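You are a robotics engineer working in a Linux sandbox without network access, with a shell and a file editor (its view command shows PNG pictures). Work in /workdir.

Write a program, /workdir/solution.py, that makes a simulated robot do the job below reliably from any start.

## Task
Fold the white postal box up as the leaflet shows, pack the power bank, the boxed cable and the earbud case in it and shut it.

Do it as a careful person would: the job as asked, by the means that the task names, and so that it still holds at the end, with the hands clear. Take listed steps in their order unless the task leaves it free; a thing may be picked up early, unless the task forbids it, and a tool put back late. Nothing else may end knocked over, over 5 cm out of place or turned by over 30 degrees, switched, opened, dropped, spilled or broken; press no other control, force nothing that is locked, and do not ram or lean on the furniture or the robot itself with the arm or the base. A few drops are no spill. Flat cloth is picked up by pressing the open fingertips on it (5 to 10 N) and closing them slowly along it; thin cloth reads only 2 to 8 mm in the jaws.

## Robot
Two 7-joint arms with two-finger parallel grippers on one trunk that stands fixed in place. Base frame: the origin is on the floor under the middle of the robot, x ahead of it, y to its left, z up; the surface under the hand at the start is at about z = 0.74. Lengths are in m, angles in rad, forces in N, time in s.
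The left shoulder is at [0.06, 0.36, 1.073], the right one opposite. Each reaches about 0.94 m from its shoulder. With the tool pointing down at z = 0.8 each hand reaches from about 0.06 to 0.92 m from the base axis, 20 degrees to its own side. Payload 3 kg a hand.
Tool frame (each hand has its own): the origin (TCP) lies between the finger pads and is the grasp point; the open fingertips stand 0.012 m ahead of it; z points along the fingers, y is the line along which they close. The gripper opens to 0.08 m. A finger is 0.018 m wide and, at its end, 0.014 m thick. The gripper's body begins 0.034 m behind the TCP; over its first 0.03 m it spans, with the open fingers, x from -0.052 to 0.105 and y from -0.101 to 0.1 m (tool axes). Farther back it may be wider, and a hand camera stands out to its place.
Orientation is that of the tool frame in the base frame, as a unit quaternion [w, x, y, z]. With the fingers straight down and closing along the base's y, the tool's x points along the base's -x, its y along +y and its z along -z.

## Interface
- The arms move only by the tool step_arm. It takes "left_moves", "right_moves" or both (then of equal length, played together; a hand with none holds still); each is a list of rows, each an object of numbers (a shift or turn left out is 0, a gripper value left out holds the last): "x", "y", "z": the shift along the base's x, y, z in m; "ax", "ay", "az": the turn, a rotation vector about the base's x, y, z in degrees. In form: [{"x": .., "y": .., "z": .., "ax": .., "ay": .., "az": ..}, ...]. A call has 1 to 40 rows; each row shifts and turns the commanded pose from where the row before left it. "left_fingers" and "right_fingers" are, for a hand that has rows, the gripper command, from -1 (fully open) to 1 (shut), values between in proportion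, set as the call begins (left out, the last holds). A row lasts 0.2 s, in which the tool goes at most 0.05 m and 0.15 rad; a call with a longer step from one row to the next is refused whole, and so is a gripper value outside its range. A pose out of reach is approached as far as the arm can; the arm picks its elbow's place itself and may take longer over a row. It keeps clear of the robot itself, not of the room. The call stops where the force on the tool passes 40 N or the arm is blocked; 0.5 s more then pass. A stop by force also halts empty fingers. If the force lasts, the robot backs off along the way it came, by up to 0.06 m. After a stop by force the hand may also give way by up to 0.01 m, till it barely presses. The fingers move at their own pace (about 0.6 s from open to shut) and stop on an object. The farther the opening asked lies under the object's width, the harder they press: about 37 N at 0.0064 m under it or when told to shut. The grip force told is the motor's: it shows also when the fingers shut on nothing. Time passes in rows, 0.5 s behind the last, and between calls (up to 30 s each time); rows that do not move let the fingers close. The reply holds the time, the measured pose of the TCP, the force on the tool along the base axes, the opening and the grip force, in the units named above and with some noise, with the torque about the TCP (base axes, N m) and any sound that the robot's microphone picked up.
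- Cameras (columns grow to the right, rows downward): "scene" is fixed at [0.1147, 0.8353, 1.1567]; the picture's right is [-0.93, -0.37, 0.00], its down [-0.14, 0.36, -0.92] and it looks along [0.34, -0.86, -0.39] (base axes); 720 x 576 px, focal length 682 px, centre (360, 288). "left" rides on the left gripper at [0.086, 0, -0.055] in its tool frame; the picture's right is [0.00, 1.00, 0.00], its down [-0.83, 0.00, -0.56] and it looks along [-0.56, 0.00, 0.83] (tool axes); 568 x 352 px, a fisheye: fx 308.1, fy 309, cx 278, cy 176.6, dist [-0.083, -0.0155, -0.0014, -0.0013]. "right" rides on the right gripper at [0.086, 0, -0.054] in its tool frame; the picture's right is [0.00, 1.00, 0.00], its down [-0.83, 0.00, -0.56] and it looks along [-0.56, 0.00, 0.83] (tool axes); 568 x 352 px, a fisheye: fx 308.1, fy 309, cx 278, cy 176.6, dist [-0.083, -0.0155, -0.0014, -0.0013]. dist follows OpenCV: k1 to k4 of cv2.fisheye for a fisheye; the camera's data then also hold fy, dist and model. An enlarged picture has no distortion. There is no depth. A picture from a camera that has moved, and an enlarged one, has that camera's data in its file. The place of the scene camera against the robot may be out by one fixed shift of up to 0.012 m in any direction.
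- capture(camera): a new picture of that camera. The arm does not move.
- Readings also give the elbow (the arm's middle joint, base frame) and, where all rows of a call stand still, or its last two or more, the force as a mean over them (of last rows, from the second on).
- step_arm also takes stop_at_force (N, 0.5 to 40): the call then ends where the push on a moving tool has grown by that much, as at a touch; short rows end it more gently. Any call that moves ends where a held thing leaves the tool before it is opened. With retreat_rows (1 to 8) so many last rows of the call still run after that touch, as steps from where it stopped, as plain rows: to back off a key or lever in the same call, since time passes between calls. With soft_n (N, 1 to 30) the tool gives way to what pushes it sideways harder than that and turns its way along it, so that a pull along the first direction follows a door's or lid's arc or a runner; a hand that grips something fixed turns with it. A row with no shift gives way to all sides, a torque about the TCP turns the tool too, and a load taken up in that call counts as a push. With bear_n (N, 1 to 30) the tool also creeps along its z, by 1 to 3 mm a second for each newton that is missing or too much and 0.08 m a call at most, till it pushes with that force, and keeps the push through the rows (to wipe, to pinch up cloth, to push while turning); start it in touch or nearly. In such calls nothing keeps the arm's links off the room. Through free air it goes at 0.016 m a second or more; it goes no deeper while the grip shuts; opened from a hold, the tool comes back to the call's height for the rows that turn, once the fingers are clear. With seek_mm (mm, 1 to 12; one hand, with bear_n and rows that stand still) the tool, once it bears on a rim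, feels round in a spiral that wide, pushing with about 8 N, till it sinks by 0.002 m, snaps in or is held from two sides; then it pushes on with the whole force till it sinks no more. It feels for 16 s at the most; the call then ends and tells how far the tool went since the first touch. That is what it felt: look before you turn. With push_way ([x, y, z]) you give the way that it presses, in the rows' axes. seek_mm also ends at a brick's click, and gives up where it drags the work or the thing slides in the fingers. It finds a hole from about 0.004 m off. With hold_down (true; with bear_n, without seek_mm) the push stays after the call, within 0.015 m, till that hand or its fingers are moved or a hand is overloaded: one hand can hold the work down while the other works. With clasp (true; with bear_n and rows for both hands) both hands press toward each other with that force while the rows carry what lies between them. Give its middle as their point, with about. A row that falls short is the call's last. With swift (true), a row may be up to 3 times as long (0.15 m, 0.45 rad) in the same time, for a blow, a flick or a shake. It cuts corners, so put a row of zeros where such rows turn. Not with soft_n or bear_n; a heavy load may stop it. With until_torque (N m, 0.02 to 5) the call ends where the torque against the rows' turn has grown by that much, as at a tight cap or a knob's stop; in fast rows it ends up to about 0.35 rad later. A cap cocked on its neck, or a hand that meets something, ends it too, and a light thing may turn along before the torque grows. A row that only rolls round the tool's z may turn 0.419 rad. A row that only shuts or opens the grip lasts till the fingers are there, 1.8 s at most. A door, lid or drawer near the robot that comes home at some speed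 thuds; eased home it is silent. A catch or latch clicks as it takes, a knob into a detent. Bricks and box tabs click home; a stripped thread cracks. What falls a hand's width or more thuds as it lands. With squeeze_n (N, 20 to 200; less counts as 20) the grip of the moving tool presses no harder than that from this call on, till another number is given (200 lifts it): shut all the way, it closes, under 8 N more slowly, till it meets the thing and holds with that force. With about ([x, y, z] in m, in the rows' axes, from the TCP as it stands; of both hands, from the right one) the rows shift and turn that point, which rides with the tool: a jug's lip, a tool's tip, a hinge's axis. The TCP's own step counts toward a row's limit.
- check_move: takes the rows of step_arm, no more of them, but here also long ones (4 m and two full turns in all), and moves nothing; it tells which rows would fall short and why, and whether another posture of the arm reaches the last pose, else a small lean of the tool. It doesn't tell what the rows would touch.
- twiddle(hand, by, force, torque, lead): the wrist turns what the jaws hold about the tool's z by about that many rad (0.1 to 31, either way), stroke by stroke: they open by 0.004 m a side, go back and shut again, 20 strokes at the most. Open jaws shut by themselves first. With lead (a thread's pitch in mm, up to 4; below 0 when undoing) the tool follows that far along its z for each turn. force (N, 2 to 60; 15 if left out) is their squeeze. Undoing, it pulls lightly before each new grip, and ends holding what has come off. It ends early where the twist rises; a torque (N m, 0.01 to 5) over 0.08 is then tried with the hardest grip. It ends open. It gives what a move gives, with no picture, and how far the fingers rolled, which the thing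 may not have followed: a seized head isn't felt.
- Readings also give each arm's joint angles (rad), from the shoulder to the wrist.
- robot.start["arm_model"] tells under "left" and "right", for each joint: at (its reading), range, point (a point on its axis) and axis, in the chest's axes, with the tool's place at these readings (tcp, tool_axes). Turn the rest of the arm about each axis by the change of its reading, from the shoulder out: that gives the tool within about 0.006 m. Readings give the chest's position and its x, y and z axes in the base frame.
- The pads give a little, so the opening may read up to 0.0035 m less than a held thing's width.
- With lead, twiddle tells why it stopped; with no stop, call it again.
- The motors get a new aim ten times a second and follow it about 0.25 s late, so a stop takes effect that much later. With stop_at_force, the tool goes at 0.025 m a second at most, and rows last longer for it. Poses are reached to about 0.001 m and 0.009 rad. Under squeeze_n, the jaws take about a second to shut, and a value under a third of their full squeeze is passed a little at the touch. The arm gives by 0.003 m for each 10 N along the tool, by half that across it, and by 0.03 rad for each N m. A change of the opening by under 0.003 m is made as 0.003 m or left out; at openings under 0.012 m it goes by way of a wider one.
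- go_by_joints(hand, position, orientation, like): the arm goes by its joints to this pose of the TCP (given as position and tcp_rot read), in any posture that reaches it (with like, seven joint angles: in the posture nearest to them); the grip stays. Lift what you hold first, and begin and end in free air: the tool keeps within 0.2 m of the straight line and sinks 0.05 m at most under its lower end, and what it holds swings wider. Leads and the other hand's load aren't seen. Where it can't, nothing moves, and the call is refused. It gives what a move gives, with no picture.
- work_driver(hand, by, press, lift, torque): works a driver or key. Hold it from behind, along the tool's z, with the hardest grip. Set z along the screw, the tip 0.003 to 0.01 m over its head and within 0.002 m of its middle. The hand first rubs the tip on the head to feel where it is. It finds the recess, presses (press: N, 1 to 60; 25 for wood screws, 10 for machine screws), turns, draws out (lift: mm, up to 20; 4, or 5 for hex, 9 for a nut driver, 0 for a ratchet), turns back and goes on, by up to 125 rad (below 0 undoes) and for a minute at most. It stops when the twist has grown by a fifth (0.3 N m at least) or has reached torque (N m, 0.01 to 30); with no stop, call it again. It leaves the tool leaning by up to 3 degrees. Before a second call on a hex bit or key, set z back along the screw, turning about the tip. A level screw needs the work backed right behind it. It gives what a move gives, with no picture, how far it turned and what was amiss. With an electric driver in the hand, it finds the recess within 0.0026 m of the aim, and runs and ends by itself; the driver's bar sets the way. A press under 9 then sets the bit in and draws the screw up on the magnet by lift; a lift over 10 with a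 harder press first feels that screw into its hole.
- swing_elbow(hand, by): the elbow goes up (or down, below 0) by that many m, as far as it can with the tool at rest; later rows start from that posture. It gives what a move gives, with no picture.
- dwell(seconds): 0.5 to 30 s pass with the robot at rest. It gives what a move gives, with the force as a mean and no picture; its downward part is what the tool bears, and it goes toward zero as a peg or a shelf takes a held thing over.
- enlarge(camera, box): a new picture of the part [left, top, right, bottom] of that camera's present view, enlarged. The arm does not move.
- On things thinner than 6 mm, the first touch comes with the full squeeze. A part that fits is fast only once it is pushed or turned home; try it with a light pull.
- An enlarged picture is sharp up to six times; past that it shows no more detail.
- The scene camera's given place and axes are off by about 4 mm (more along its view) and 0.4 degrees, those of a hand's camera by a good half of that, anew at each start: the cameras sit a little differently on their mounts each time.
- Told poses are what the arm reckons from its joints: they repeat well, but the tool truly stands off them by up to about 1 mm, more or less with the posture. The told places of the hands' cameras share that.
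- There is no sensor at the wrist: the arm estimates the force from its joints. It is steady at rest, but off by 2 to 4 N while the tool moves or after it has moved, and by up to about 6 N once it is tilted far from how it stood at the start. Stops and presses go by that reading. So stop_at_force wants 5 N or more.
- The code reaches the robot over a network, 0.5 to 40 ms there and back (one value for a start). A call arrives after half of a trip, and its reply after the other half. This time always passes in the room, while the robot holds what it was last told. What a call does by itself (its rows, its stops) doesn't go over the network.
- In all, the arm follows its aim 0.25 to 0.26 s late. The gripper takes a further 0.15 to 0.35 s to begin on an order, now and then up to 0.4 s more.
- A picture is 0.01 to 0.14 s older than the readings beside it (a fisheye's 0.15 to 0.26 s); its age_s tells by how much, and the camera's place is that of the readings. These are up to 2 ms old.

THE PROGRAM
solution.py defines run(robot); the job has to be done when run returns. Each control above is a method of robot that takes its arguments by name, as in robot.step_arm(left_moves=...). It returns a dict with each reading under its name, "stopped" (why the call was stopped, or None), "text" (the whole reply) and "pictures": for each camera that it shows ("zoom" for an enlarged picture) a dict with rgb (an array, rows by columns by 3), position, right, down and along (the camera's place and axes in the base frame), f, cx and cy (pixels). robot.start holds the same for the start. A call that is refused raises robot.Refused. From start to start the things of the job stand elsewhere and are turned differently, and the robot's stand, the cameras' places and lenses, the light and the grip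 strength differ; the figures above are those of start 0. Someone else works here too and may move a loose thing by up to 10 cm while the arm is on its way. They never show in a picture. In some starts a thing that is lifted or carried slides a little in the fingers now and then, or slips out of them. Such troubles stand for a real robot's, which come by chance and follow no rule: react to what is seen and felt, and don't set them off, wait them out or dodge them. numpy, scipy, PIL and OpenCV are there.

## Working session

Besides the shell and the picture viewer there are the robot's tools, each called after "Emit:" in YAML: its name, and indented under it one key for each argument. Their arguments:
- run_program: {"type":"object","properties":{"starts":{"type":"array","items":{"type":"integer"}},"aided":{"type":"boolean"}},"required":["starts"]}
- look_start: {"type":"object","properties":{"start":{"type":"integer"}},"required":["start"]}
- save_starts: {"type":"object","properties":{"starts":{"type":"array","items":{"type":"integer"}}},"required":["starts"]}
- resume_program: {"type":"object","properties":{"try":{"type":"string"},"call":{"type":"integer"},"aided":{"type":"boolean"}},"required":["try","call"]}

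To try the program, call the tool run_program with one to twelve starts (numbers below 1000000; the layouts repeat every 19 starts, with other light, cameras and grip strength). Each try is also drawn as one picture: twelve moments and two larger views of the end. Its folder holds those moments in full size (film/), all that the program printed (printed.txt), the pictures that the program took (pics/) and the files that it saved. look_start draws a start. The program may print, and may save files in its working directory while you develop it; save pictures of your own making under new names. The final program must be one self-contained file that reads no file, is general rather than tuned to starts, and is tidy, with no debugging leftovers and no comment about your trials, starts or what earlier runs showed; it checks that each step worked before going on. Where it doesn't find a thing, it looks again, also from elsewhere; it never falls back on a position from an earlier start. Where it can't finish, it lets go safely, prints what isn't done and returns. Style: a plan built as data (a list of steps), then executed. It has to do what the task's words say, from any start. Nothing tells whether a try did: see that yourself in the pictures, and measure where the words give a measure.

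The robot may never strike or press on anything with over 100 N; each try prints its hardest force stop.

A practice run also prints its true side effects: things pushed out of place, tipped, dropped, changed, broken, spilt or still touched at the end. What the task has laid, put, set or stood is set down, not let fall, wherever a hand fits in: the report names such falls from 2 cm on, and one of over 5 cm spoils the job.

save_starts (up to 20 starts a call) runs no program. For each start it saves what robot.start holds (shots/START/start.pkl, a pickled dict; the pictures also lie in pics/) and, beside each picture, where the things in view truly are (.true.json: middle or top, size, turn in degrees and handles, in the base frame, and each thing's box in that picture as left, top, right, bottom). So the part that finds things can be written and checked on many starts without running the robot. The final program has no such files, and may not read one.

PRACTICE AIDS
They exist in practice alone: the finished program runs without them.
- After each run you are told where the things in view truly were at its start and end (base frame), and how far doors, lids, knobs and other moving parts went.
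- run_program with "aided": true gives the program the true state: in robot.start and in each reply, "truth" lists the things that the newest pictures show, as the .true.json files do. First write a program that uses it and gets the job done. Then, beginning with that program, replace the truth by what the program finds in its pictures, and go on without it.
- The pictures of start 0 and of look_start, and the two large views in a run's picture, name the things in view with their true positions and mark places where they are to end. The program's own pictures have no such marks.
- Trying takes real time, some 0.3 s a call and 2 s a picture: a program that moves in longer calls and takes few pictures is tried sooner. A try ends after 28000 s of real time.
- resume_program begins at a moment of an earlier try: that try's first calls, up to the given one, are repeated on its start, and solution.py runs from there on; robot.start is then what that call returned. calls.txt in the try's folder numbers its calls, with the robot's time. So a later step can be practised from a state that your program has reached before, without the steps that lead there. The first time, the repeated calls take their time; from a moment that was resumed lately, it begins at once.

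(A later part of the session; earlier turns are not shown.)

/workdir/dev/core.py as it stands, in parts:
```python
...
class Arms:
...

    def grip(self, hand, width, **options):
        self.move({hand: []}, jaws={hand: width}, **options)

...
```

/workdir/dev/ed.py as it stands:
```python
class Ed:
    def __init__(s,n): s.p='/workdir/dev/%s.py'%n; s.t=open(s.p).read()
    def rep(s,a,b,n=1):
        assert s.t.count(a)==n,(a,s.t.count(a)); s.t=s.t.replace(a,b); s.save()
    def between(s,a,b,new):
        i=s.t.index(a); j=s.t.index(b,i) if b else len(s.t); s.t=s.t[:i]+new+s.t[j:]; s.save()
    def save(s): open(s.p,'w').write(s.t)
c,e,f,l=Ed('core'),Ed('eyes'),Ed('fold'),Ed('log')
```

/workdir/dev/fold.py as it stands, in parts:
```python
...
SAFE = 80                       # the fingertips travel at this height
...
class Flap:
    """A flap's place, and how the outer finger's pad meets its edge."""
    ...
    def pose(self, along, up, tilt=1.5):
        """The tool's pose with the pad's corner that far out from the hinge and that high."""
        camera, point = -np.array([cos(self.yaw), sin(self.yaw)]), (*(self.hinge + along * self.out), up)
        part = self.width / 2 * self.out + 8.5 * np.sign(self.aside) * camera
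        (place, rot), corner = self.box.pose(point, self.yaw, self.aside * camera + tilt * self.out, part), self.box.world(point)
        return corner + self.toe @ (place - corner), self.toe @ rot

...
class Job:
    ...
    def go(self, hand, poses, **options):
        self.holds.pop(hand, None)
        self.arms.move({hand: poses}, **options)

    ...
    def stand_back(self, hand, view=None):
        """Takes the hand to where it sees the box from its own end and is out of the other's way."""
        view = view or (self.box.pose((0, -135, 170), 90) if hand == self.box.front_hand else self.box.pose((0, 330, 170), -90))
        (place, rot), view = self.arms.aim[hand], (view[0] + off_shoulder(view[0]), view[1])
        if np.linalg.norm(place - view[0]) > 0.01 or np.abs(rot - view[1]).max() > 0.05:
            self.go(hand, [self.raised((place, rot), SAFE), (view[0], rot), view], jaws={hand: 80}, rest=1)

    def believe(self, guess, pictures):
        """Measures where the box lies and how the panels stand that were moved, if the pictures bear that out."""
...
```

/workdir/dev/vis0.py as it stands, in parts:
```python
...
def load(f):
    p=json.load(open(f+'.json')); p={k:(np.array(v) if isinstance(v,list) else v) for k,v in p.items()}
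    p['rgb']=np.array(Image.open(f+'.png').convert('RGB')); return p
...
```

```bash
cd /workdir && sed -n 420,890p dev/fold.py
```

```text
        self.look_at(hand, name)
        for _ in range(4):
            before, height = self.items[name].middle, LOW if lean(yaw) else 60
            self.go(hand, [beside(height), over(height, yaw)], rest=3)
            self.look_at(hand, name)
            if np.linalg.norm(self.items[name].middle - before) < 0.008:
                break
        self.go(hand, [over(height, yaw)], jaws={hand: ITEMS[name][1] + 22})
        return hand, lean(yaw)

    def pick(self, hand, name, clearance):
        """Takes the item under the hand across its width."""
        place, rot = self.arms.aim[hand]
        foot = np.array([*place[:2], TABLE_Z + TIP / 1000]), rot
        self.go(hand, [self.raised(foot, GRIP)], pace=5, stop_at_force=12)
        self.arms.grip(hand, 0, squeeze_n=20)
        self.arms.wait(0.5)
        require(self.in_jaws(hand, name), "the %s isn't in the jaws" % name)
        self.load = hand, name, foot, clearance

    def put(self, hand, name, foot, clearance, offset=None):
        """Carries the item with the fingertips at the height of `clearance`, and sets it down over `foot`.
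        `offset` tells where along it the item has to be held for that."""
        def over(height):
            return foot[0] + [0, 0, (GRIP + height) / 1000], foot[1]

        length, width = ITEMS[name]
        place, rot = self.raised(self.arms.aim[hand], clearance)
        back = np.array([min(place[0], foot[0][0] + 0.06), *place[1:]])
        path = [self.raised(self.arms.aim[hand], LOW), (place + off_shoulder(place), rot), (back + off_shoulder(back), rot)]
        self.go(hand, [*path, self.raised(foot, clearance)], pace=20, spin=7, rest=2)
        require(self.in_jaws(hand, name), "the %s has slipped out" % name)
        if offset is not None:
            expected = length / 2 - (offset if hand == self.box.lid_hand else -offset)
            reach = sticking_out(self.state, self.picture(hand), name, self.arms.pose(hand))
            require(abs(reach - expected) < 9, "the %s has slid by %.0f mm in the jaws" % (name, reach - expected))
        try:
            self.go(hand, [over(-2)], pace=5, stop_at_force=7)
        except Failed:
            require(self.arms.pose(hand)[0][2] < over(12)[0][2], "the %s doesn't reach the bottom" % name)
        self.load, self.items[name] = None, self.items[name]._replace(middle=foot[0][:2])
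        self.arms.grip(hand, width + 7, squeeze_n=200)
        self.rise(hand, pace=20)
        self.go(hand, [self.raised(self.arms.aim[hand], 130)], jaws={hand: 80}, rest=2)
        self.look_at(hand, name)

    def in_box(self, name):
        return (np.abs(self.box.local((*self.items[name].middle, 0))[:2]) < (100, 75)).all()

    def packed(self, name):
        (x, y, _), item = BERTHS[name], self.items[name]
        off = self.box.local((*item.middle, 0))[:2] - (x, y)
        return abs(off[0]) < 9 and abs(off[1]) < 12 and abs(sin(item.angle - self.state["yaw"])) > cos(12)

    def pack(self, name):
        x, y, offset = BERTHS[name]
        self.clear_the_way()
        self.look(self.box.front_hand)
        hand, lean = self.approach(name, offset)
        require(not lean, "the %s lies too close to the shoulder" % name)
        if not self.packed(name):
            self.pick(hand, name, 65)
            self.put(hand, name, self.box.pose((x, y + offset, 2 * HALF), 90 if hand == self.box.front_hand else -90), 65, offset)
        self.withdraw(hand)
        require(self.packed(name), "the %s isn't in its place" % name)

    # ------------------------------------------------------------ working a flap

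    def meet_edge(self, hand, flap, length, push):
        """Feels for the table beside the flap's edge and slides the pad's corner lightly along it against that edge.
        Returns how far inside the edge the hand is then aimed, and the force that it felt in free air."""
        self.go(hand, [flap.pose(length + 5, 8)], pace=20)
        free = self.arms.force(hand)
        self.go(hand, [flap.pose(length + 4, -2)], pace=3)
        table = np.clip(flap.corner(self.arms.pose(hand))[1], -0.5, 1.5)
        inset, level = 1.5, table - 1
        self.go(hand, [flap.pose(length + 4, level)])
        for round_ in range(12):
            self.go(hand, [flap.pose(length - inset, level)], pace=2)
            felt, hover = self.arms.force(hand) - free, flap.corner(self.arms.pose(hand))[1] - table
            lack = push - felt @ flap.outward
            if felt[2] > 8 + round_:
                level += 0.12 * felt[2]
            elif hover > 0.4 and lack > push / 2 and round_ < 4:
                level -= hover + 0.2
            elif lack > 2 and inset < 16:
                inset += min(0.4 * lack, 3.5)
            else:
                break
        return inset, free

    def lift_flap(self, hand, flap, edges):
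        """Pushes the pad against the flap's edge and takes it along `edges` by friction. Pushed too lightly it slips,
        and too hard it rides over the edge; either way the edge is left a little higher for the next stroke."""
        length = edges[0][0]
        self.go(hand, [flap.pose(length + 6, SAFE)], jaws={hand: flap.width})
        for push in (12, 14, 10, 16):
            inset, free = self.meet_edge(hand, flap, length, push)
            give, path = 0.45 * push, []
            for along, up, slope in edges[1:]:
                deep, lead = give + min(slope / 5, 6), min(slope / 4, 4)
                path.append(flap.pose(along - deep * cos(slope) - lead * sin(slope) + give - inset,
                                      up - deep * sin(slope) + lead * cos(slope) - 0.5))
            self.go(hand, path, pace=6)
            held = (self.arms.force(hand) - free) @ flap.outward > 3.5
            self.go(hand, [flap.pose(length + 6, 0.7 * up)], pace=10)
            if held:
                break

    def push_flap(self, hand, flap, length, last, dwell):
        """Pushes a flap that stands a little open on to `last` degrees and lets it come back."""
        def behind(a):
            if a <= 90:
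                return flap.pose((length - 3) * cos(a) + HALF * sin(a), max(2.0, HALF + length * sin(a) - 8 - 6 * cos(a)))
            return flap.pose((length - 8) * cos(a) + HALF * sin(a), HALF + (length - 8) * sin(a) - HALF * cos(a))

        self.go(hand, [flap.pose(length + 8, SAFE)], jaws={hand: flap.width})
        self.go(hand, [flap.pose(length + 8, 20), flap.pose(length + 6, 3)], pace=15)
        self.go(hand, [behind(a) for a in steps(18, last, 7)], pace=7)
        if dwell:
            self.arms.wait(min(dwell * (1 + self.attempt), 30))
        self.go(hand, [behind(a) for a in steps(last, last / 2 - 12, 12)[1:]], pace=15)

    def check_angle(self, hand, name, least):
        self.look(hand)
        require(self.state[name] >= least, "the %s stands at only %.0f degrees" % (name, self.state[name]))

    def check_height(self, hand, name, least):
        self.look(hand)
        require(self.height(name) >= least, "the %s is lifted by only %.0f mm" % (name, self.height(name)))

    # ------------------------------------------------------------ the folds

    def lift_side(self, side):
        hand, name = self.box.front_hand, SIDES[side] + "side"
        if self.height(name) >= 8:
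            return
        self.hold(self.box.lid_hand, (0, 28), -90, (0, 20), HOLD)
        flap = Flap(self.box, (101.6 * side, -32), (side, 0), 90, 22)
        self.unsure[name] = ANY_ANGLE
        self.go(hand, [self.in_lane(flap.pose(51, SAFE), -120)])
        self.lift_flap(hand, flap, [chain([45], [a]) for a in steps(0, 60, 5)])
        self.leave(hand, -120)
        self.check_height(hand, name, 8)

    def fold_side(self, side):
        hand, name = self.box.front_hand, SIDES[side] + "side"
        self.lift_side(side)
        self.hold(self.box.lid_hand, (0, 45), -90, (0, 4), HOLD)
        flap = Flap(self.box, (101.6 * side, -52), (side, 0), 90, 20)
        self.unsure.update({name: ANY_ANGLE, **{SIDES[side] + ear: range(-38, 4) for ear in ("front ear", "back ear")}})
        self.go(hand, [self.in_lane(flap.pose(53, SAFE), -110)])
        self.push_flap(hand, flap, 45, 161, 15)
        self.leave(hand, -110)
        self.check_angle(hand, name, 82)

    def fold_ear(self, side, end):
        """end: -1 for a front ear, 1 for a back ear. The shut fingers lean away from the ear, so
        that they push it low down and don't tip the side that it hangs on."""
        hand, name = self.box.front_hand, SIDES[side] + ("front ear" if end < 0 else "back ear")

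        def behind(a, gap=0, z=11):
            off = 8.7 * abs(cos(a)) + 13 * abs(sin(a)) + HALF + gap
            inward, outward = 36 * sin(a) - off * cos(a), 36 * cos(a) + off * sin(a)
            lean = side * 6 * cos(a), end * 17 * max(sin(a), 0)
            return self.box.pose((side * (101.6 - inward), end * (73.1 + outward), z), 0, lean)

        if end < 0:
            self.hold(self.box.lid_hand, (0, 105), -90, (0, 4), 20)
        else:
            self.hold(self.box.lid_hand, (0, 250), -90, (0, 20), 22)
        self.unsure[name] = [*range(-60, -26), *range(10, 124)]      # splayed out as before, or pushed in
        self.go(hand, [self.in_lane(behind(-40, 4, 150), -150), behind(-40, 4, SAFE)], jaws={hand: 0})
        self.go(hand, [behind(-40, 4)], pace=25)
        self.go(hand, [behind(a) for a in steps(-40, 154, 10)], pace=9)
        self.arms.wait(6 * (1 + self.attempt))
        self.go(hand, [behind(a) for a in steps(154, 65, 15)[1:]], pace=15)
        self.check_angle(hand, name, 78)

    def lift_front(self):
        hand = self.box.front_hand
        if self.height("front wall") >= 10:
            return
        self.hold(self.box.lid_hand, (0, 45), -90, (0, 4), HOLD)
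        flap = Flap(self.box, (-18, -76.6), (0, -1), 180, 22, 60)
        self.unsure["inner wall"] = range(60)
        self.lift_flap(hand, flap, [chain(FRONT, (0, a, min(a, 16))) for a in steps(0, 28, 3)])
        self.check_height(hand, "front wall", 10)

    def raise_front(self):
        hand = self.box.front_hand

        def behind(angles, inset, tilt):
            along, up, slope = chain(FRONT, angles)
            steep = max(slope, 90 - tilt)
            along += HALF * sin(slope) - inset * cos(slope) - 9 * cos(steep)
            up += HALF - HALF * cos(slope) - inset * sin(slope) - 9 * sin(steep)
            return flap.pose(along, max(up, FINGER * sin(tilt)), tilt)

        self.lift_front()
        self.hold(self.box.lid_hand, (0, 45), -90, (0, 4), HOLD)
        flap = Flap(self.box, (0, -76.6), (0, -1), 0, 0, 45)
        self.unsure.update({"front wall": range(70), "inner wall": range(44)})
        self.go(hand, [flap.pose(103, SAFE, 6)], jaws={hand: 45})
        self.go(hand, [flap.pose(103, 10, 6)], pace=20)
        self.go(hand, [flap.pose(101, 1.5, 6)], pace=3)
        self.go(hand, [behind((0, 6, 5), 5, 6), behind((1, 11, 9), 6, 6), behind((3, 16, 14), 5, 12), behind((9, 19, 16), 3, 22),
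                       behind((20, 19, 16), 1, 32), *(behind((a, 18, 15), 0, 35) for a in steps(28, 68, 8))], pace=6, spin=5)
        self.arms.wait(4 * (1 + self.attempt))
        self.go(hand, [behind((a, 10, 5), -3, 35) for a in (60, 40, 20)], pace=15)
        self.check_height(hand, "front wall", 53)

    def roll_front(self):
        if self.state["wall top"]:
            return
        if self.state["front wall"] < 80:
            self.press(self.box.lid_hand, (0, 62), -90, (0, 4), HOLD)
            self.unsure.update({"front wall": range(10, 94), "inner wall": range(184)})
            self.tip_inner_wall()
            self.curl_inner_wall()
        else:
            self.go(self.box.front_hand, [self.inner_tip(-43, z, 0, 60) for z in (SAFE, 12)], pace=15, jaws={self.box.front_hand: 60})
        self.lock_front()

    def inner_tip(self, y, z, tilt, width):
        """The front hand's pose with the inner fingertip there and the wrist tilted away from the box."""
        return self.box.pose((0, y, z), 0, (0, -tilt), (0, width / 2))

    def slide(self, *stations):
        for y, z, tilt, width in stations:
            self.insist(self.box.front_hand, self.inner_tip(y, z, tilt, width), pace=3, spin=3, jaws={self.box.front_hand: width})

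    def tip_inner_wall(self):
        """The inner finger pushes the front upright and tips the inner wall over the ears. Where the
        inner wall already hangs over that far, it is the outer finger that pushes."""
        hand, rest = self.box.front_hand, self.state["front wall"] + self.state["inner wall"]
        bent = max(rest - 77, 0) / 2

        def behind(wall, gap=0):
            along, up, slope = chain((*FRONT[:2], 14), (wall, 6 + bent, 24 + bent))
            off = HALF + gap + FINGER * max(0, sin(slope + 35))
            return self.inner_tip(-76.6 - along - off * sin(slope), max(HALF + up - off * cos(slope), 37), 35, 42)

        if rest < 128:
            path, width = [behind(30, 14), *map(behind, steps(36, 88, 6))], 42
        else:
            path, width = [self.inner_tip(y, z, 45, 80) for y, z in ((-86, 114), (-52, 80), (-26, 88))], 80
        self.go(hand, [self.in_lane(self.raised(path[0], 150), -200), self.in_lane(path[0], -200)], jaws={hand: width})
        self.go(hand, path[:1], pace=20)
        self.go(hand, path[1:], pace=7)
        self.slide(*([(-62, 62, 35, 42), (-56, 57, 35, 42)] if width == 42 else [(-40, 76, 45, 60)]))

    def curl_inner_wall(self):
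        """The hand slides down over the wall, the inner finger close to its top so that both creases there give."""
        self.slide((-45, 54, 35, 42), (-60, 55, 35, 34), (-59, 44, 32, 31), (-54, 35, 26, 31))
        self.go(self.box.lid_hand, [self.box.pose((0, y, z), -90, (0, 4)) for y, z in ((62, 16), (100, 30), (190, SAFE))], pace=15)
        self.slide((-50, 22, 8, 29), (-49.5, 11, -10, 29))

    def lock_front(self):
        """Squeezes the double wall at its foot, so that the tabs slide along the floor without
        jamming, and pushes it down till they click into their slots; if need be, again from higher up."""
        hand, self.arms.sounds = self.box.front_hand, ""
        self.slide((-44, 4, -8, 35), *((width - 80.5, 4, -5, width) for width in (27, 20, 13, 7)))
        for z, lean, width in ((4, 2, 7), (-3, 2, 7), (-9, 2, 7), (-9, -2, 7), (6, 0, 15), (15, 0, 15),
                               (14, 2, 6), (3, 2, 6), (-4, 2, 6), (-9, 2, 6), (-9, 5, 6), (-9, -2, 6)):
            if "click" not in self.arms.sounds:
                with suppress(Failed):
                    self.insist(hand, self.box.pose((0, -73.2 - 0.7 * lean, z), 0, (5, lean)), pace=2, spin=3, jaws={hand: width})
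        require("click" in self.arms.sounds, "the tabs haven't clicked home")
        self.state, self.unsure = {**self.state, **LOCKED}, {}
        self.arms.grip(hand, 20)
        self.look(hand)

    def lift_wing(self, side):
        hand, name = self.box.lid_hand, SIDES[side] + "wing"
        if self.height(name) >= 7:
            return
        self.hold(self.box.front_hand, (0, 178), 90, (0, -20), HOLD, 70)
        flap = Flap(self.box, (97 * side, 226), (side, 0), -90, 22)
        self.unsure[name] = ANY_ANGLE
        self.go(hand, [self.in_lane(flap.pose(43, SAFE), 290)])
        self.lift_flap(hand, flap, [chain([37], [a]) for a in steps(0, 60, 5)])
        self.leave(hand, 290)
        self.check_height(hand, name, 7)

    def fold_wing(self, side):
        hand, name = self.box.lid_hand, SIDES[side] + "wing"
        self.lift_wing(side)
        self.hold(self.box.front_hand, (0, 178), 90, (0, -20), HOLD, 70)
        flap = Flap(self.box, (97 * side, 228), (side, 0), -90, 22)
        self.unsure[name] = ANY_ANGLE
        self.go(hand, [self.in_lane(flap.pose(45, SAFE), 290)])
        self.push_flap(hand, flap, 37, 160, 10)
        self.leave(hand, 290)
        self.check_angle(hand, name, 86)

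    def lift_lid_flap(self):
        hand = self.box.lid_hand
        if self.height("lid flap") >= 7:
            return
        self.hold(self.box.front_hand, (-12, 170), 0, (-20, 0), HOLD, 70)
        flap = Flap(self.box, (20, 264.6), (0, 1), -180, 22, 60)
        self.unsure["lid flap"] = range(50)
        self.go(hand, [self.in_lane(flap.pose(43, 150), 340)])
        self.lift_flap(hand, flap, [chain([37], [a]) for a in steps(0, 60, 5)])
        self.leave(hand, 340)
        self.check_height(hand, "lid flap", 7)

    def fold_lid_flap(self):
        """The flap is left well short of upright: springing out against the wall, it will keep the lid shut."""
        hand = self.box.lid_hand
        if self.state["lid flap"] >= 57:
            return
        self.lift_lid_flap()
        self.hold(self.box.front_hand, (-12, 170), 0, (-20, 0), HOLD, 70)
        flap = Flap(self.box, (22, 264.6), (0, 1), -180, 22, 60)
        self.unsure["lid flap"] = ANY_ANGLE
        self.go(hand, [self.in_lane(flap.pose(45, 150), 340)])
        self.push_flap(hand, flap, 37, min(138 + 8 * self.attempt, 160), 0)
        self.leave(hand, 340)
        self.park(self.box.front_hand, -135, 90)
        self.state["lid flap"] = 65
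        self.look_over_lid()
        require(self.state["lid flap"] >= 57, "the lid's flap stands at only %.0f degrees" % self.state["lid flap"])

    # ------------------------------------------------------------ shutting

    def shut(self):
        if self.state["back wall"] + self.state["lid"] < 170:
            self.freshen()
            self.look(self.box.front_hand)
            self.steady_front()
            self.park(self.box.lid_hand, 330, -180)
            self.unsure.update({"back wall": range(94), "lid": range(98)})
            self.swing_lid(*self.raise_back())
            self.tuck_flap()
            self.rise(self.box.lid_hand, 230, pace=10)
            self.state["lid flap"] = 86
            self.look(self.box.front_hand)
        require(self.state["back wall"] + self.state["lid"] >= 170, "the lid doesn't stay shut")
        self.freshen()

    def steady_front(self):
        """The front hand bears on the front wall's top, leaning well back to let the lid's flap pass."""
        hand = self.box.front_hand
        self.go(hand, [self.box.pose((0, -78, z), 90, (0, -41)) for z in (SAFE, 56)], jaws={hand: 80})
        self.go(hand, [self.box.pose((0, -76.5, 40), 90, (0, -41))], pace=3)
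        self.look_over_lid()

    def raise_back(self):
        """Lifts the lid by its flap and keeps it straight, so that it is the back wall's crease that gives.
        Returns the angles that the wall and the lid are left at."""
        hand, wall, lid = self.box.lid_hand, self.state["back wall"], self.state["lid"]

        def on_flap(wall, lid, out=20):
            along, up, slope = chain((45, 143, out), (wall, lid, 68 - wall / 7))
            return self.box.pose((0, 76.6 + along, HALF + up), -180, (0, 90 - slope))

        if wall > 18:
            return wall, lid
        self.go(hand, [self.raised(on_flap(wall, lid, 60), 130), on_flap(wall, lid, 60)], jaws={hand: 24})
        self.go(hand, [on_flap(wall, lid)], pace=10)
        self.insist(hand, on_flap(wall, lid), jaws={hand: 0}, squeeze_n=20, rest=6)
        require(self.arms.opening(hand) > 0.5, "the lid's flap isn't in the jaws")
        self.go(hand, [on_flap(a, lid + min(a, 10)) for a in steps(wall, 58, 3)], pace=8, spin=4)
        self.arms.wait(6)
        self.go(hand, [on_flap(a, lid + a / 7) for a in steps(55, 27, 7)], pace=12, spin=4)
        self.insist(hand, self.arms.aim[hand], jaws={hand: 40}, squeeze_n=200)
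        self.go(hand, [on_flap(27, lid + 4, 60)], pace=15)
        return 25, lid

    def swing_lid(self, wall, lid):
        """The outer finger swings the lid over till the wings are in, then slides back behind the back wall,
        which leaves the lid under the inner finger."""
        hand, flap = self.box.lid_hand, Flap(self.box, (0, 76.6), (0, 1), -180, 0)

        def behind(wall, lid, inset, tilt, gap=0):
            along, up, slope = chain((45, 143), (wall, lid))
            steep = max(slope, 90 - tilt)
            return flap.pose(along - inset * cos(steep) + (HALF + gap) * sin(steep),
                             HALF + up - inset * sin(steep) - (HALF + gap) * cos(steep), tilt)

        start = behind(wall, lid, 11, 38, 22)
        self.go(hand, [self.raised(self.arms.aim[hand], 230), self.raised(start, 230), start], jaws={hand: 80})
        path = [behind(wall, lid, 11, 38)]
        path += [behind(a, 5 + a / 5, 11 + a / 15, 35) for a in steps(24, 90, 6) if 5 + 1.2 * a > wall + lid]
        path += [behind(90, a, 17, a + 2) for a in steps(32, 44, 6) if a == 44 or a + 90 > wall + lid]
        path += [behind(90, 45, 80, 47, 2), behind(90, 45, 143, 47, 2)]
        self.go(hand, [*path, flap.pose(11, 48, 47), flap.pose(10, 39, 48), flap.pose(1.4, 39, 48)], pace=8, spin=4)

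    def tuck_flap(self):
        """The sides of the front hand's fingers lead the flap's edge in over the front wall, and the lid is pressed home."""
        hand, other = self.box.front_hand, self.box.lid_hand
        brace = Flap(self.box, (0, 76.6), (0, 1), -180, 0)

        def edge(y, z):
            return self.box.pose((0, y, z), 90, (0, -22), (0, 8.5))

        self.go(hand, [self.box.pose((0, y, 56), 90, (0, -41)) for y in (-84, -125)], pace=10)
        self.go(other, [brace.pose(1.4, 35, 28)], pace=4, spin=3)
        self.go(hand, [edge(-108, 66)], pace=10)
        self.go(hand, [edge(-88, 65), edge(-76, 59), edge(-61, 56)], pace=3)
        self.arms.move({hand: [edge(-62, 56), edge(-66, 56)], other: [brace.pose(1.4, 33, 18)]}, pace=1.5, spin=2)
        self.go(hand, [edge(-90, 60), edge(-130, 90)], pace=10)
        self.go(other, [brace.pose(1.4, 34, 9)], pace=2, spin=2)
        self.arms.wait(min(10 * (1 + self.attempt), 30))


# ---------------------------------------------------------------- the plan

PLAN = [
    ("find the things", Job.survey),
    ("make room for the work on the front", Job.make_room, ON_FRONT),
    ("lay the blank square", Job.square_up, 7),
    ("lift the far side", Job.lift_side, 1),
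    ("lift the near side", Job.lift_side, -1),
    ("fold the far side up", Job.fold_side, 1),
    ("fold the near side up", Job.fold_side, -1),
    ("raise the elbow at the front", Job.freshen, ELBOW_OUT, ELBOW_UP),
    ("fold the far front ear in", Job.fold_ear, 1, -1),
    ("fold the near front ear in", Job.fold_ear, -1, -1),
    ("lift the front", Job.lift_front),
    ("raise the front wall", Job.raise_front),
    ("roll the inner wall in", Job.roll_front),
    ("make room for the work on the back", Job.make_room, ON_BACK),
    ("lay the box square", Job.square_up, 25),
    ("fold the far back ear in", Job.fold_ear, 1, 1),
    ("fold the near back ear in", Job.fold_ear, -1, 1),
    ("make room for the work on the lid", Job.make_room, ON_LID),
    ("lay the box square again", Job.square_up, 20),
    ("turn both elbows out", Job.freshen, ELBOW_OUT, ELBOW_OUT),
    ("lift the far wing", Job.lift_wing, 1),
    ("fold the far wing up", Job.fold_wing, 1),
    ("raise the elbow at the lid", Job.freshen, ELBOW_UP, ELBOW_OUT),
    ("lift the near wing", Job.lift_wing, -1),
    ("fold the near wing up", Job.fold_wing, -1),
    ("turn both elbows out again", Job.freshen, ELBOW_OUT, ELBOW_OUT),
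    ("lift the lid's flap", Job.lift_lid_flap),
    ("fold the lid's flap up", Job.fold_lid_flap),
    *(("pack the " + name, Job.pack, name) for name in ITEMS),
    ("shut the lid", Job.shut),
]
TRIES = 5


def carry_out(job, move, arguments):
    """Does one step; after a mishap it takes stock and tries again. Tells whether the step worked."""
    for job.attempt in range(TRIES):
        try:
            if job.attempt:
                job.take_stock()
            move(job, *arguments)
            return True
        except (Failed, job.robot.Refused) as trouble:
            print("  %s" % trouble)
    return False


def run(robot):
    job = Job(robot)
    for number, (title, move, *arguments) in enumerate(PLAN):
        print(title)
        if not carry_out(job, move, arguments):
            with suppress(Failed, robot.Refused):
                job.let_go()
            print("Not done: " + "; ".join(step[0] for step in PLAN[number:]))
            return
    print("The box is packed and shut.")
```

```bash
cd /workdir && cat dev/eyes.py; cat mkd.sh; cat lg.sh; cat res.sh; cat dev/log.py
```

```text
# ---------------------------------------------------------------- the things, in mm

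HALF = 1.4          # half the card's thickness; the creases lie this high over the table
ITEMS = {"earbud case": (56, 44), "power bank": (98, 46), "boxed cable": (92, 44)}
ITEM_HEIGHT = 21
TINTS = {           # log(red / blue) and log(red / green), less those of the table
    "table": (0, 0), "card": (-0.44, -0.21),
    "earbud case": (-0.87, -0.06), "power bank": (0.3, 0.55), "boxed cable": (-1.1, -0.82),
}


def dotted(corners, gap=5):
    """Points all round a polygon, about `gap` apart."""
    ends = np.array(corners, float)
    return np.concatenate([a + (b - a) * t[:, None] for a, b in zip(ends, np.roll(ends, -1, 0))
                           for t in [np.linspace(0, 1, int(np.linalg.norm(b - a) / gap) + 1, endpoint=False)]])


def cut_blank():
    """For each panel: the panel it hangs on, a point of its crease, the way out from there, its rim."""
    panels = {}
    for name, parent, crease, half in (
            ("floor", None, 1, [(101.6, -76.6), (101.6, 76.6)]),
            ("front wall", "floor", -76.6, [(102, -121.6), (102, -76.6)]),
            ("wall top", "front wall", -121.6, [(97, -128.5), (97, -119.8)]),
            ("inner wall", "wall top", -128.5, [(39, -172), (39, -175), (72, -175), (72, -172), (96, -172), (96, -128.5)]),
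            ("back wall", "floor", 76.6, [(101, 76.6), (101, 121.6)]),
            ("lid", "back wall", 121.6, [(97, 121.6), (97, 264.6)]),
            ("lid flap", "lid", 264.6, [(92, 264.6), (81.5, 301.5)])):
        panels[name] = parent, (0, crease), (0, np.sign(crease)), dotted(half + [(-x, y) for x, y in half[::-1]])
    for side, word in SIDES.items():
        for name, parent, crease, corners in (
                ("side", "floor", (101.6, 0), [(101.6, -73.1), (146.5, -73.1), (146.5, 73.1), (101.6, 73.1)]),
                ("front ear", word + "side", (0, -73.1), [(104.5, -73.1), (104.5, -133), (136, -133), (145, -114), (145, -73.1)]),
                ("back ear", word + "side", (0, 73.1), [(104.5, 73.1), (145, 73.1), (145, 108), (136, 126), (104.5, 126)]),
                ("wing", "lid", (97, 0), [(97, 126), (108, 131), (120, 143), (134, 168), (134, 244), (97, 258)])):
            crease = np.multiply(crease, (side, 1))
            panels[word + name] = parent, crease, np.sign(crease), dotted(np.multiply(corners, (side, 1))[::side])
    return panels


SIDES = {1: "far ", -1: "near "}
PANELS = cut_blank()
PLACE = {"x": 0.01, "y": 0.01, "yaw": 3}
MOUNTS = {hand: ["%s camera %d" % (hand, i) for i in range(6)] for hand in HANDS}


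def placed(state):
    return Frame(state["x"], state["y"], state["yaw"])


def folded(state):
    """Each panel's rim and normal in the base frame, with the box placed and folded as `state` says."""
    box = placed(state)
    moves, faces = {None: (box.axes, 1000 * box.origin + [0, 0, HALF])}, {}
    for name, (parent, crease, out, rim) in PANELS.items():
        rot, shift = moves[parent]
        fold = cv2.Rodrigues(np.radians(state.get(name, 0)) * np.array([out[1], -out[0], 0.0]))[0]
        rot, shift = moves[name] = rot @ fold, shift + rot @ ((np.eye(3) - fold)[:, :2] @ crease)
        faces[name] = (rim @ rot[:, :2].T + shift) / 1000, rot[:, 2]
    return faces


def hanging_on(name):
    """The panel and all those that turn with it."""
    return [name] + [n for child, panel in PANELS.items() if panel[0] == name for n in hanging_on(child)]


# ---------------------------------------------------------------- seeing

Place = namedtuple("Place", "middle angle doubt")
CELL = 0.0025
GRID = np.stack(np.meshgrid(np.arange(0.1, 1.1, CELL), np.arange(-0.9, 0.9, CELL), indexing="ij"), -1)


def sample(image, pixels):
    pixels = pixels.astype(np.float32)
    return cv2.remap(image, pixels[..., 0], pixels[..., 1], cv2.INTER_LINEAR)


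def block(pose, *spans):
    """Points that fill a block, given by its spans in mm along the axes of a tool at `pose`."""
    return pose[0] + np.stack(np.meshgrid(*(np.linspace(*span, 7) for span in spans)), -1).reshape(-1, 3) @ pose[1].T / 1000


def cells(points):
    """Column and row in GRID of points of the base frame."""
    return np.round((np.asarray(points)[..., :2] - GRID[0, 0])[..., ::-1] / CELL).astype(np.int32)


class Picture:
    """A picture of a hand's camera, with its pixels sorted by their tint."""

    def __init__(self, hand, shot, state, hidden):
        """`hidden` lists clouds of points behind which nothing can be seen."""
        self.hand, self.shot = hand, shot
        rgb = shot["rgb"].astype(np.float32)
        self.blue = cv2.GaussianBlur(rgb[..., 2], (0, 0), 0.7)
        level = np.log(cv2.GaussianBlur(rgb, (0, 0), 0.9) + 4)
        tint, lit = level[..., :1] - level[..., :0:-1], level.max(-1) > np.log(32)
        cover = np.zeros(lit.shape, np.uint8)
        for cloud in hidden:
            ahead = cloud[(cloud - shot["position"]) @ shot["along"] > 0.01]
            if len(ahead):
                cv2.fillConvexPoly(cover, cv2.convexHull(np.int32(self.project(state, ahead))), 1)
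        lit &= cover == 0
        warm = lit & (tint[..., 0] > 0.36) & (np.abs(tint[..., 1] - 0.45 * tint[..., 0]) < 0.1)
        tint = tint - (np.median(tint[warm], 0) if warm.any() else (0.55, 0.25))
        off = np.array([np.hypot(tint[..., 0] - a, 1.5 * (tint[..., 1] - b)) for a, b in TINTS.values()])
        self.shows = {name: np.float32(lit & (off.argmin(0) == i) & (off[i] < (0.6 if name in ITEMS else 0.35))) for i, name in enumerate(TINTS)}
        self.shows["anything"] = np.float32(lit)

    def camera(self, state):
        """The camera's place and axes, corrected for how it sits on its mount."""
        axes = np.array([self.shot[key] for key in ("right", "down", "along")], float)
        error = np.array([state[key] for key in MOUNTS[self.hand]])
        return self.shot["position"] + error[:3] @ axes / 1000, cv2.Rodrigues(np.radians(error[3:]))[0] @ axes

    def project(self, state, points):
        (place, axes), shot = self.camera(state), self.shot
        seen = (points - place) @ axes.T
        off = np.linalg.norm(seen[..., :2], axis=-1, keepdims=True) + 1e-9
        angle = np.arctan2(off, seen[..., 2:])
        near = np.minimum(angle, 1.15)
        radius = angle * np.polyval([*shot["dist"][::-1], 1], near ** 2)
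        return seen[..., :2] / off * radius * (shot["f"], shot["fy"]) + (shot["cx"], shot["cy"])

    def from_above(self, state, name, height, grid=GRID):
        """Where on a level plane, `height` mm over the table, the picture shows that tint."""
        points = np.dstack([grid, np.full(grid.shape[:2], TABLE_Z + height / 1000)])
        return sample(self.shows[name], self.project(state, points)) > 0.5

    def standing(self, state, name, floor, grid):
        """Where that item stands on a level plane: its top shows there, and the table or the card doesn't show at its foot."""
        top, foot = floor + ITEM_HEIGHT - 3, floor + 7
        return self.from_above(state, name, top, grid) & ~self.from_above(state, "table", foot, grid) & ~self.from_above(state, "card", foot, grid)

    def rims(self, state, faces):
        """The rim, in pixels, of each panel's face toward the camera."""
        place = self.camera(state)[0]
        rims = [rim + np.sign((place - rim[0]) @ normal) * HALF / 1000 * normal for rim, normal in faces.values()]
        return np.split(self.project(state, np.concatenate(rims)), np.cumsum([len(rim) for rim in rims])[:-1])

    def outline(self, state):
        """All rim points, the way out of their panel, that panel's name, and which lie on the white outline.
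        The outside of the finished front takes the table's tint, so the white ends at its top."""
        faces = folded(state)
        rims = dict(zip(faces, self.rims(state, faces)))
        cover, ways = np.zeros(self.blue.shape, np.float32), []
        for rim in rims.values():
            cv2.fillPoly(cover, [np.int32(8 * rim)], 1, shift=3)
            way = (np.roll(rim, -1, 0) - np.roll(rim, 1, 0))[:, ::-1] * (1, -1) * np.sign(cv2.contourArea(np.float32(rim), True))
            ways.append(way / (np.linalg.norm(way, axis=1, keepdims=True) + 1e-9))
        rim, normal = faces["front wall"]
        if state["wall top"] and normal @ (self.camera(state)[0] - rim[0]) < 0:
            for name, white in (("front wall", 0), ("wall top", 1)):
                cv2.fillPoly(cover, [np.int32(8 * rims[name])], white, shift=3)
        points, ways = np.concatenate(list(rims.values())), np.concatenate(ways)
        inside, *outside = sample(cover, points[:, None] + ways[:, None] * [[-2], [2.5], [6]]).T
        return points, ways, np.repeat(list(rims), list(map(len, rims.values()))), (inside > 0.5) & (np.max(outside, 0) < 0.2)

    def edges(self, state, reach, panels):
        """For points on the outline: their numbers, the nearby edge from card to table, and the way out."""
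        points, ways, names, outer = self.outline(state)
        along = np.arange(-reach - 3, reach + 3.1, 0.5)
        across = points[:, None] + ways[:, None] * along[:, None]
        card, table, blue = (sample(image, across) for image in (self.shows["card"], self.shows["table"], self.blue))
        drop = (blue[:, 5:-7] - blue[:, 7:-5]) * (card[:, :-12] > 0.5) * (table[:, 12:] > 0.5)
        best = (drop * (1 - 0.3 * np.abs(along[6:-6]) / reach)).argmax(1)
        weight = np.maximum(drop, 0) ** 2 * (np.abs(np.arange(drop.shape[1]) - best[:, None]) <= 2)
        found = np.flatnonzero(outer & np.isin(names, panels) & (weight.max(1) > 25))
        offset = weight[found] @ along[6:-6] / weight[found].sum(1)
        return found, points[found] + ways[found] * offset[:, None], ways[found]

    def agreement(self, state, panels=tuple(PANELS)):
        """How many points of these panels' rims lie on an edge of the card, and how many pixels of their faces on card
        and on bare table. The outside of a wall is lit by the table and takes its tint, so that doesn't count against it."""
        faces, place = folded(state), self.camera(state)[0]
        cover, shaded = np.zeros((2, *self.blue.shape), np.uint8)
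        for pixels, (name, (rim, normal)) in zip(self.rims(state, faces), faces.items()):
            if name in panels:
                outside = normal @ (place - rim[0]) < 0 and normal[2] > -0.5
                cv2.fillPoly(shaded if outside else cover, [np.int32(8 * pixels)], 1, shift=3)
        points, ways, names, _ = self.outline(state)
        across = (points[:, None] + ways[:, None] * [[-2], [2]])[np.isin(names, panels)]
        card, table, blue = (sample(image, across) for image in (self.shows["card"], self.shows["table"], self.blue))
        step = np.clip(4 * np.abs(np.log((blue[:, 0] + 1) / (blue[:, 1] + 1))), 0, 1)
        return np.array([card[:, 0] @ (0.6 * table[:, 1] + 0.4 * step),
                         self.shows["card"][cover + shaded > 0].sum(), self.shows["table"][cover > shaded].sum()])


def fitted(state, pictures, leeway, reaches=(8, 4, 2), panels=tuple(PANELS)):
    """The state that lays the box's outline best on the pictures; `leeway` tells how far each number may be off."""
    def changed(by):
        return {**state, **{key: state[key] + step * size for (key, size), step in zip(leeway.items(), by)}}

    def misfit(by):
        trial = changed(by)
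        faces = folded(trial)
        return np.concatenate([0.7 * by] + [((np.concatenate(picture.rims(trial, faces))[found] - edge) * way).sum(1)
                                            for picture, (found, edge, way) in zip(pictures, edges)])

    by = np.zeros(len(leeway))
    for reach in reaches:
        edges = [picture.edges(changed(by), reach, panels) for picture in pictures]
        by = np.clip(least_squares(misfit, by, loss="cauchy", f_scale=reach / 3, max_nfev=8).x, -4, 4)
    return changed(by)


def likeness(state, pictures, panels=tuple(PANELS)):
    return sum(picture.agreement(state, panels) for picture in pictures) @ (1, 0.03, -0.06)


def find_box(state, pictures, yaws, within):
    """The state with the box moved to where its footprint matches the pictures best."""
    table = np.any([picture.from_above(state, "table", 2) for picture in pictures], 0)
    card = np.any([picture.from_above(state, "card", 2) for picture in pictures], 0)
    seen, best = np.float32(np.where(table, -1, card & within))[::2, ::2], (-np.inf, state)
    for yaw in yaws:
        shape = np.zeros((140, 140), np.float32)
        for rim, _ in folded({**state, "x": 0, "y": 0, "yaw": yaw}).values():
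            cv2.fillPoly(shape, [np.int32(np.round(rim[:, 1::-1] / (2 * CELL) + 70))], 1)
        template = 2 * shape - cv2.dilate(shape, np.ones((9, 9)))
        scores = cv2.filter2D(seen, -1, template, borderType=cv2.BORDER_CONSTANT)
        if scores.max() > best[0]:
            x, y = GRID[::2, ::2][np.unravel_index(scores.argmax(), scores.shape)]
            best = scores.max(), {**state, "x": x, "y": y, "yaw": yaw}
    return best[1]


def find_table(state, pictures):
    """The cells of the table's top on which nothing tall stands, and all the cells within its edges.
    Wood that doesn't lie level with the top shows in a different cell in each picture."""
    wood, seen = (np.sum([picture.from_above(state, name, 0) for picture in pictures], 0) for name in ("table", "anything"))
    bare = np.uint8((wood > 0) & (2 * wood >= seen) | footprint(state, 10))
    bare = binary_fill_holes(cv2.morphologyEx(bare, cv2.MORPH_OPEN, np.ones((12, 12))))
    top = cv2.morphologyEx(np.uint8(bare), cv2.MORPH_OPEN, np.ones((100, 100)))
    require(top.any(), "the table isn't found")
    return top > 0, cv2.fillConvexPoly(np.zeros_like(top), cv2.convexHull(cv2.findNonZero(top)), 1) > 0


def find_item(state, picture, name, within):
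    """The item's middle, the direction of its length, and by how many mm its size is off; None if it isn't in view."""
    def largest_patch(grid, allowed):
        patch = np.uint8(picture.standing(state, name, 0, grid) & allowed)
        _, labels, stats, _ = cv2.connectedComponentsWithStats(cv2.morphologyEx(patch, cv2.MORPH_CLOSE, np.ones((5, 5))))
        return grid[labels == 1 + stats[1:, 4].argmax()] if len(stats) > 1 else None

    rough = largest_patch(GRID, within)
    if rough is None:
        return None
    grid = rough.mean(0) + np.stack(np.meshgrid(*[np.arange(-0.08, 0.08, 0.0006)] * 2, indexing="ij"), -1)
    column, row = np.moveaxis(np.clip(cells(grid), 0, np.array(within.shape[::-1]) - 1), -1, 0)
    patch = largest_patch(grid, within[row, column])
    if patch is None:
        return None
    middle, size, angle = cv2.minAreaRect(np.float32(1000 * patch))
    doubt = np.abs(np.sort(size)[::-1] - ITEMS[name]).max()
    return Place(np.array(middle) / 1000, (angle + 90 * (size[1] > size[0])) % 180, doubt) if doubt < 25 else None


def sticking_out(state, picture, name, pose):
    """How far the item in the jaws of a tool at `pose` reaches toward the camera, in mm."""
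    along = np.arange(0, 85)
    line = (pose[0] + along[:, None] / 1000 * pose[1][:, 0])[None, :, :2]
    return (along * picture.standing(state, name, 1000 * (pose[0][2] - TABLE_Z) - TIP - 6, line)).max()


def measured(state, pictures, moved, leeway):
    """The state brought up to date with the pictures; `moved` gives, for panels that were moved, the angles to try.
    Two panels are tried together, more of them one after the other."""
    loose = {panel for name in moved for panel in hanging_on(name)}
    if leeway:
        state = fitted(state, pictures, leeway, (20, 8, 3), [name for name in PANELS if name not in loose])
    groups = [list(moved)] if len(moved) == 2 else [[name] for name in moved]
    for number, names in enumerate(groups):
        later = {panel for (name,) in groups[number + 1:] for panel in hanging_on(name)}
        panels = [panel for panel in PANELS if panel not in later]
        trials = ({**state, **dict(zip(names, angles))} for angles in product(*(moved[name][::2 * len(names)] for name in names)))
        state = max(trials, key=lambda trial: likeness(trial, pictures, panels))
    return fitted(state, pictures, {**leeway, **dict.fromkeys(moved, 4)}, (4, 2))
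#!/bin/bash
# usage: mkd.sh "python dict args for CFG" [extra files]
cd /workdir; c="$1"; shift; cat dev/core.py dev/eyes.py dev/fold.py dev/dbg.py dev/log.py "$@" > solution.py; echo "CFG.update($c)" >> solution.py; python3 -m py_compile solution.py
#!/bin/bash
# usage: lg.sh RUN from to : log lines of plan steps from..to
d=/workdir/runs/$1; [ -d $d ] || d=$(ls -d /workdir/runs/$1* | tail -1); awk -v a=$2 -v b=${3:-$2} '/^=====/{on=($2>=a&&$2<=b)} on' $d/log.txt | sed -e 's/  */ /g; s/\[ /[/g; s/ step / /' | cut -c1-${W:-170}
#!/bin/bash
# usage: res.sh RUN STEP "cfg" [extra]  -> builds solution.py resuming at plan step STEP of that run; prints the call
cd /workdir; d=runs/$1; [ -d $d ] || d=$(ls -d runs/$1* | tail -1); st=$2; c="$3"; shift 3; ./mkd.sh "first=$st,$c" "$@"
python3 - $d/st$st.pkl <<'P'
import sys,base64,zlib,pickle
b=open(sys.argv[1],'rb').read(); open('solution.py','a').write("CFG['state']=%r\n"%base64.b64encode(zlib.compress(b)).decode()); print(sys.argv[1],'call',pickle.loads(b)['call'])
P


# ---- debugging wrapper
import pickle as _pk
CFG=dict(first=0,last=99,truth=False,state=None)
_STEP=[0]; _OUT=[]; _pr=print
def print(*a,**k):
    if k: return _pr(*a,**k)
    _pr('[%d]'%_STEP[0],*[str(x).strip()[:110] for x in a]); log('   PRINT',*a)
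_LOG=open('log.txt','w'); _REC=[]
def _name(k,m):
    k=k[17:]
    for w,s in (('right ',1),('left ',-1)):
        if k.startswith(w): return SIDES[s*m]+k[len(w):].replace('lid wing','wing')
    return k
def _short(k): return ''.join(w[0] for w in k.split()[:-1])+k.split()[-1][:4]
def log(*a): print(*a,file=_LOG,flush=True)
class Spy:
    def __init__(s,robot):
        s.r=robot; s.start=robot.start; s.Refused=robot.Refused; s.n=CFG.get('call',0); s.T={}; s.job=None; s.fresh={}
    def __getattr__(s,k):
        def f(**kw):
            cmd={h:s.job.arms.aim[h][0]+sum(np.array([m['x'],m['y'],m['z']]) for m in kw[h+'_moves']) for h in HANDS if h+'_moves' in kw}
            if k=='go_by_joints': cmd={kw['hand']:np.array(kw['position'])}
            try: r=getattr(s.r,k)(**kw); s.n+=1
            except s.Refused as e: print('REFUSED',k,e); raise
            if k in('capture','enlarge'):
                for t in r.get('truth',[]): s.T[t['name']]=t; s.fresh[t['name']]=t
                if kw['camera']!='scene': s.pic=(s.n,kw['camera']); _REC.append(('pic',s.n,kw['camera'],r.get('truth'),{h:s.job.arms.pose(h) for h in HANDS}))
            else:
                s.fresh={}; b=s.job.box; o=[]
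                for h in HANDS:
                    w,x,y,z=r[h+'_tcp_rot']; R=Rotation.from_quat([x,y,z,w]).as_matrix(); F=np.array(r[h+'_force'])@b.axes
                    if h+'_moves' in kw or kw.get('hand')==h or abs(F).max()>6:
                        o.append('%s%s %s F%s o%.0f'%('*'*(h+'_moves' in kw or kw.get('hand')==h),'L' if h==b.lid_hand else 'W',b.local(np.array(r[h+'_position'])+R[:,2]*.012),np.round(F).astype(int),1000*r[h+'_opening'])+(' d%s'%(1000*(r[h+'_position']-cmd[h])@b.axes) if h in cmd and abs(F).max()<4 and 1000*np.linalg.norm(r[h+'_position']-cmd[h])>1.5 else ''))
                log('%d t%.0f'%(s.n,r['clock']),k[:4],*o,(r['stopped'] or '')[11:75],r.get('heard',''),*['e%d j%.1f'%(100*abs(r[h+'_elbow'][1]),r[h+'_joint angles'][5]) for h in HANDS])
                if r.get('heard'): print('    heard',r['heard'])
            return r
        return f
def true_state(j):
    T=j.robot.fresh
    if not T: return None
    if sum('postal box ' in k for k in T)<14 or 'white postal box' not in T: j.robot.capture(camera='scene')
    st={}
    if 'white postal box' in T:
        b=true_frame(T); st={'x':b.x,'y':b.y,'yaw':b.yaw}
    st.update({_name(k,j.box.mirror):t['now'] for k,t in T.items() if 'now' in t})
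    return st
def compare(j,tag,before,moved=()):
    pic=j.robot.pic; tr=true_state(j); st=j.state
    if tr is None: _OUT.extend('%s=%.0f'%(_short(k),st[k]) for k in moved); return
    _REC.append(('look',*pic,moved,before,dict(st),tr)); _pk.dump(_REC,open('rec.pkl','wb'))
    e=np.array([*j.box.local([tr['x'],tr['y'],0])[:2]*-1,(st['yaw']-tr['yaw']+180)%360-180]) if 'x' in tr else None
    s=' '.join('%s=%.0f/%.0f'%(_short(k),st[k],tr[k]) for k in PANELS if k in tr and (k in moved or abs(st[k]-tr[k])>5))+''.join(' %s=%.0f/?'%(_short(k),st[k]) for k in moved if k not in tr)
    if tag[0]=='M' or e is None or abs(e[:2]).max()>3.5 or abs(e[2])>0.8: print(tag,pic[0],e,s)
    elif moved: _OUT.append(' '.join('%s=%.0f/%s'%(_short(k),st[k],'%.0f'%tr[k] if k in tr else '?') for k in moved if k==list(moved)[0] or 'ear' not in k.split()))
    log('   LOOK',pic,e,s,'| x %.4f y %.4f yaw %.2f'%(st['x'],st['y'],st['yaw']))
    if CFG['truth']: st.update(tr)
_bel=Job.believe
def believe(j,guess,pictures):
    before=dict(guess); moved=dict(j.unsure); ok=False
    try: _bel(j,guess,pictures); ok=True
    finally:
        compare(j,('look' if ok else 'MISFIT')+(' x%d'%len(pictures))*(len(pictures)>1),before,moved); log('   AGREE',sum(p.agreement(j.state) for p in pictures)/len(pictures))
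Job.believe=believe
_so=sticking_out
def sticking_out(*a):
    r=_so(*a); log('   STICK',r); return r
_fi=find_item
def find_item(state,picture,name,within,*a):
    r=_fi(state,picture,name,within,*a); t=_SPY.fresh.get(name)
    if r and t: log('   ITEM',name,1000*(r.middle-t['centre'][:2]),'%.0f doubt %.1f'%((r.angle-t['yaw']+90)%180-90,r.doubt))
    return r
def _save(job,n):
    _pk.dump({**{k:v for k,v in job.__dict__.items() if k not in('robot','arms')},'items':{k:tuple(v) for k,v in job.items.items()},'aim':job.arms.aim,'call':job.robot.n},open('st%d.pkl'%n,'wb'))
def run(robot):
    global _SPY
    _SPY=spy=Spy(robot); job=spy.job=Job(spy)
    if CFG['state']:
        import base64,zlib; d=_pk.loads(zlib.decompress(base64.b64decode(CFG['state'])))
        job.arms.aim=d.pop('aim'); spy.n=d.pop('call'); job.__dict__.update(d); job.items={k:Place(*v) for k,v in job.items.items()}
    for number,(title,move,*arguments) in enumerate(PLAN):
        if not CFG['first']<=number<=CFG['last']: continue
        _STEP[0]=number; log('=====',number,title,'call',spy.n)
        _save(job,number)
        if not carry_out(job,getattr(Job,move.__name__),arguments):
            with suppress(Failed,robot.Refused): job.let_go()
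            _pr(*_OUT); print('NOT DONE'); return
    _pr(*_OUT); print('END call',spy.n,'t=%.0f'%job.arms.last['clock'])
    _save(job,CFG['last']+1)
```

```bash
cd /workdir && cp dev/fold.py dev/fold_v10.py && cp dev/core.py dev/core_v10.py && python3 - <<'P'
exec(open('/workdir/dev/ed.py').read())
c.rep('''    def grip(self, hand, width, **options):''','''    def reckon(self, hand):
        """For a hand at rest in free air: catches up with its true aim, which creeps a little under load."""
        if np.linalg.norm(self.aim[hand][0] - self.pose(hand)[0]) > 0.002:
            self.aim[hand] = self.pose(hand)

    def grip(self, hand, width, **options):''')
f.rep('''(view[0], rot), view], jaws={hand: 80}, rest=1)
''','''(view[0], rot), view], jaws={hand: 80}, rest=1)
            self.arms.reckon(hand)
''')
f.rep('''        self.go(hand, [flap.pose(length + 6, SAFE)], jaws={hand: flap.width})
        for push in (12, 14, 10, 16):''','''        self.go(hand, [flap.pose(length + 6, SAFE)], jaws={hand: flap.width}, rest=1)
        self.arms.reckon(hand)
        for push in (13, 15, 11, 16):''')
f.rep("flap = Flap(self.box, (101.6 * side, -32), (side, 0), 90, 22)","flap = Flap(self.box, (101.6 * side, -32), (side, 0), 90, 22, toe=4)")
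f.rep("flap = Flap(self.box, (-18, -76.6), (0, -1), 180, 22, 60)","flap = Flap(self.box, (-18, -76.6), (0, -1), 180, 22, 60, toe=4)")
f.rep("flap = Flap(self.box, (97 * side, 226), (side, 0), -90, 22)","flap = Flap(self.box, (97 * side, 226), (side, 0), -90, 22, toe=4)")
f.rep("flap = Flap(self.box, (20, 264.6), (0, 1), -180, 22, 60)","flap = Flap(self.box, (20, 264.6), (0, 1), -180, 22, 60, toe=4)")
P
ls runs | tail -12; cat dev/strokes.py; grep -n "40 N\|stopped\|PRINT" runs/122*8*/log.txt | head -30
```

```text
121_start2
122_start10
122_start11
122_start3
122_start4
122_start8
122_start9
123_start10
123_start3
123_start4
124_start3
124_start4
import sys,re,glob,numpy as np
for run in sys.argv[1:]:
  for d in sorted(glob.glob(f'/workdir/runs/{run}*')):
    step=None; out={}; prev=None
    for line in open(d+'/log.txt'):
        if line.startswith('====='): step=int(line.split()[1]); prev=None; continue
        if step not in (3,4,10,18,21,24): continue
        hand='W' if step<11 else 'L'
        m=re.search(r'\*%s\[([^]]*)\] F\[([^]]*)\]'%hand,line.replace(hand+' [',hand+'['))
        if m:
            p=np.array(m[1].split(),float); F=np.array(m[2].split(),float)
            if prev is not None and prev[0][2]<9 and 15<p[2]<50:
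                k=0 if step in(3,4,18,21) else 1
                out.setdefault(step,[]).append('%d,%d>%d,%d(%d)'%(abs(prev[1][k]),prev[1][2],abs(F[k]),F[2],F[1-k]))
            prev=p,F
        if 'passed its limit' in line and 'PRINT' in line: out.setdefault(step,[]).append('STOP')
        m=re.search(r'LOOK.*? (fside|nside|iwall|fwing|nwing|lflap)=(\S+)',line)
        if m and out.get(step) and out[step][-1][0]!='=': out[step].append('='+m[2])
    print(d.split('/')[-1],*['| %d: '%k+' '.join(v) for k,v in out.items()])
78:   PRINT   the arm stopped: stopped in row 5 (right hand): the force on the tool passed its limit at 40 N (the readings are from after the stop); the commanded pose is now the measured one
121:   PRINT   the arm stopped: stopped in row 5 (right hand): the force on the tool passed its limit at 40 N (the readings are from after the stop); the commanded pose is now the measured one
162:   PRINT   the arm stopped: stopped in row 19 (right hand): the force on the tool passed its limit at 40 N (the readings are from after the stop); the commanded pose is now the measured one
318:   PRINT   the near side is lifted by only 1 mm
365:   PRINT   the arm stopped: stopped in row 4 (left hand): the force on the tool passed its limit at 40 N (the readings are from after the stop); the commanded pose is now the measured one
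504:   PRINT   the front wall is lifted by only 9 mm
596:   PRINT     heard click, click
781:   PRINT   the arm stopped: stopped in row 15 (right hand): the held thing left the tool; the commanded pose is now the measured one
948:   PRINT END call 855 t=1338
```

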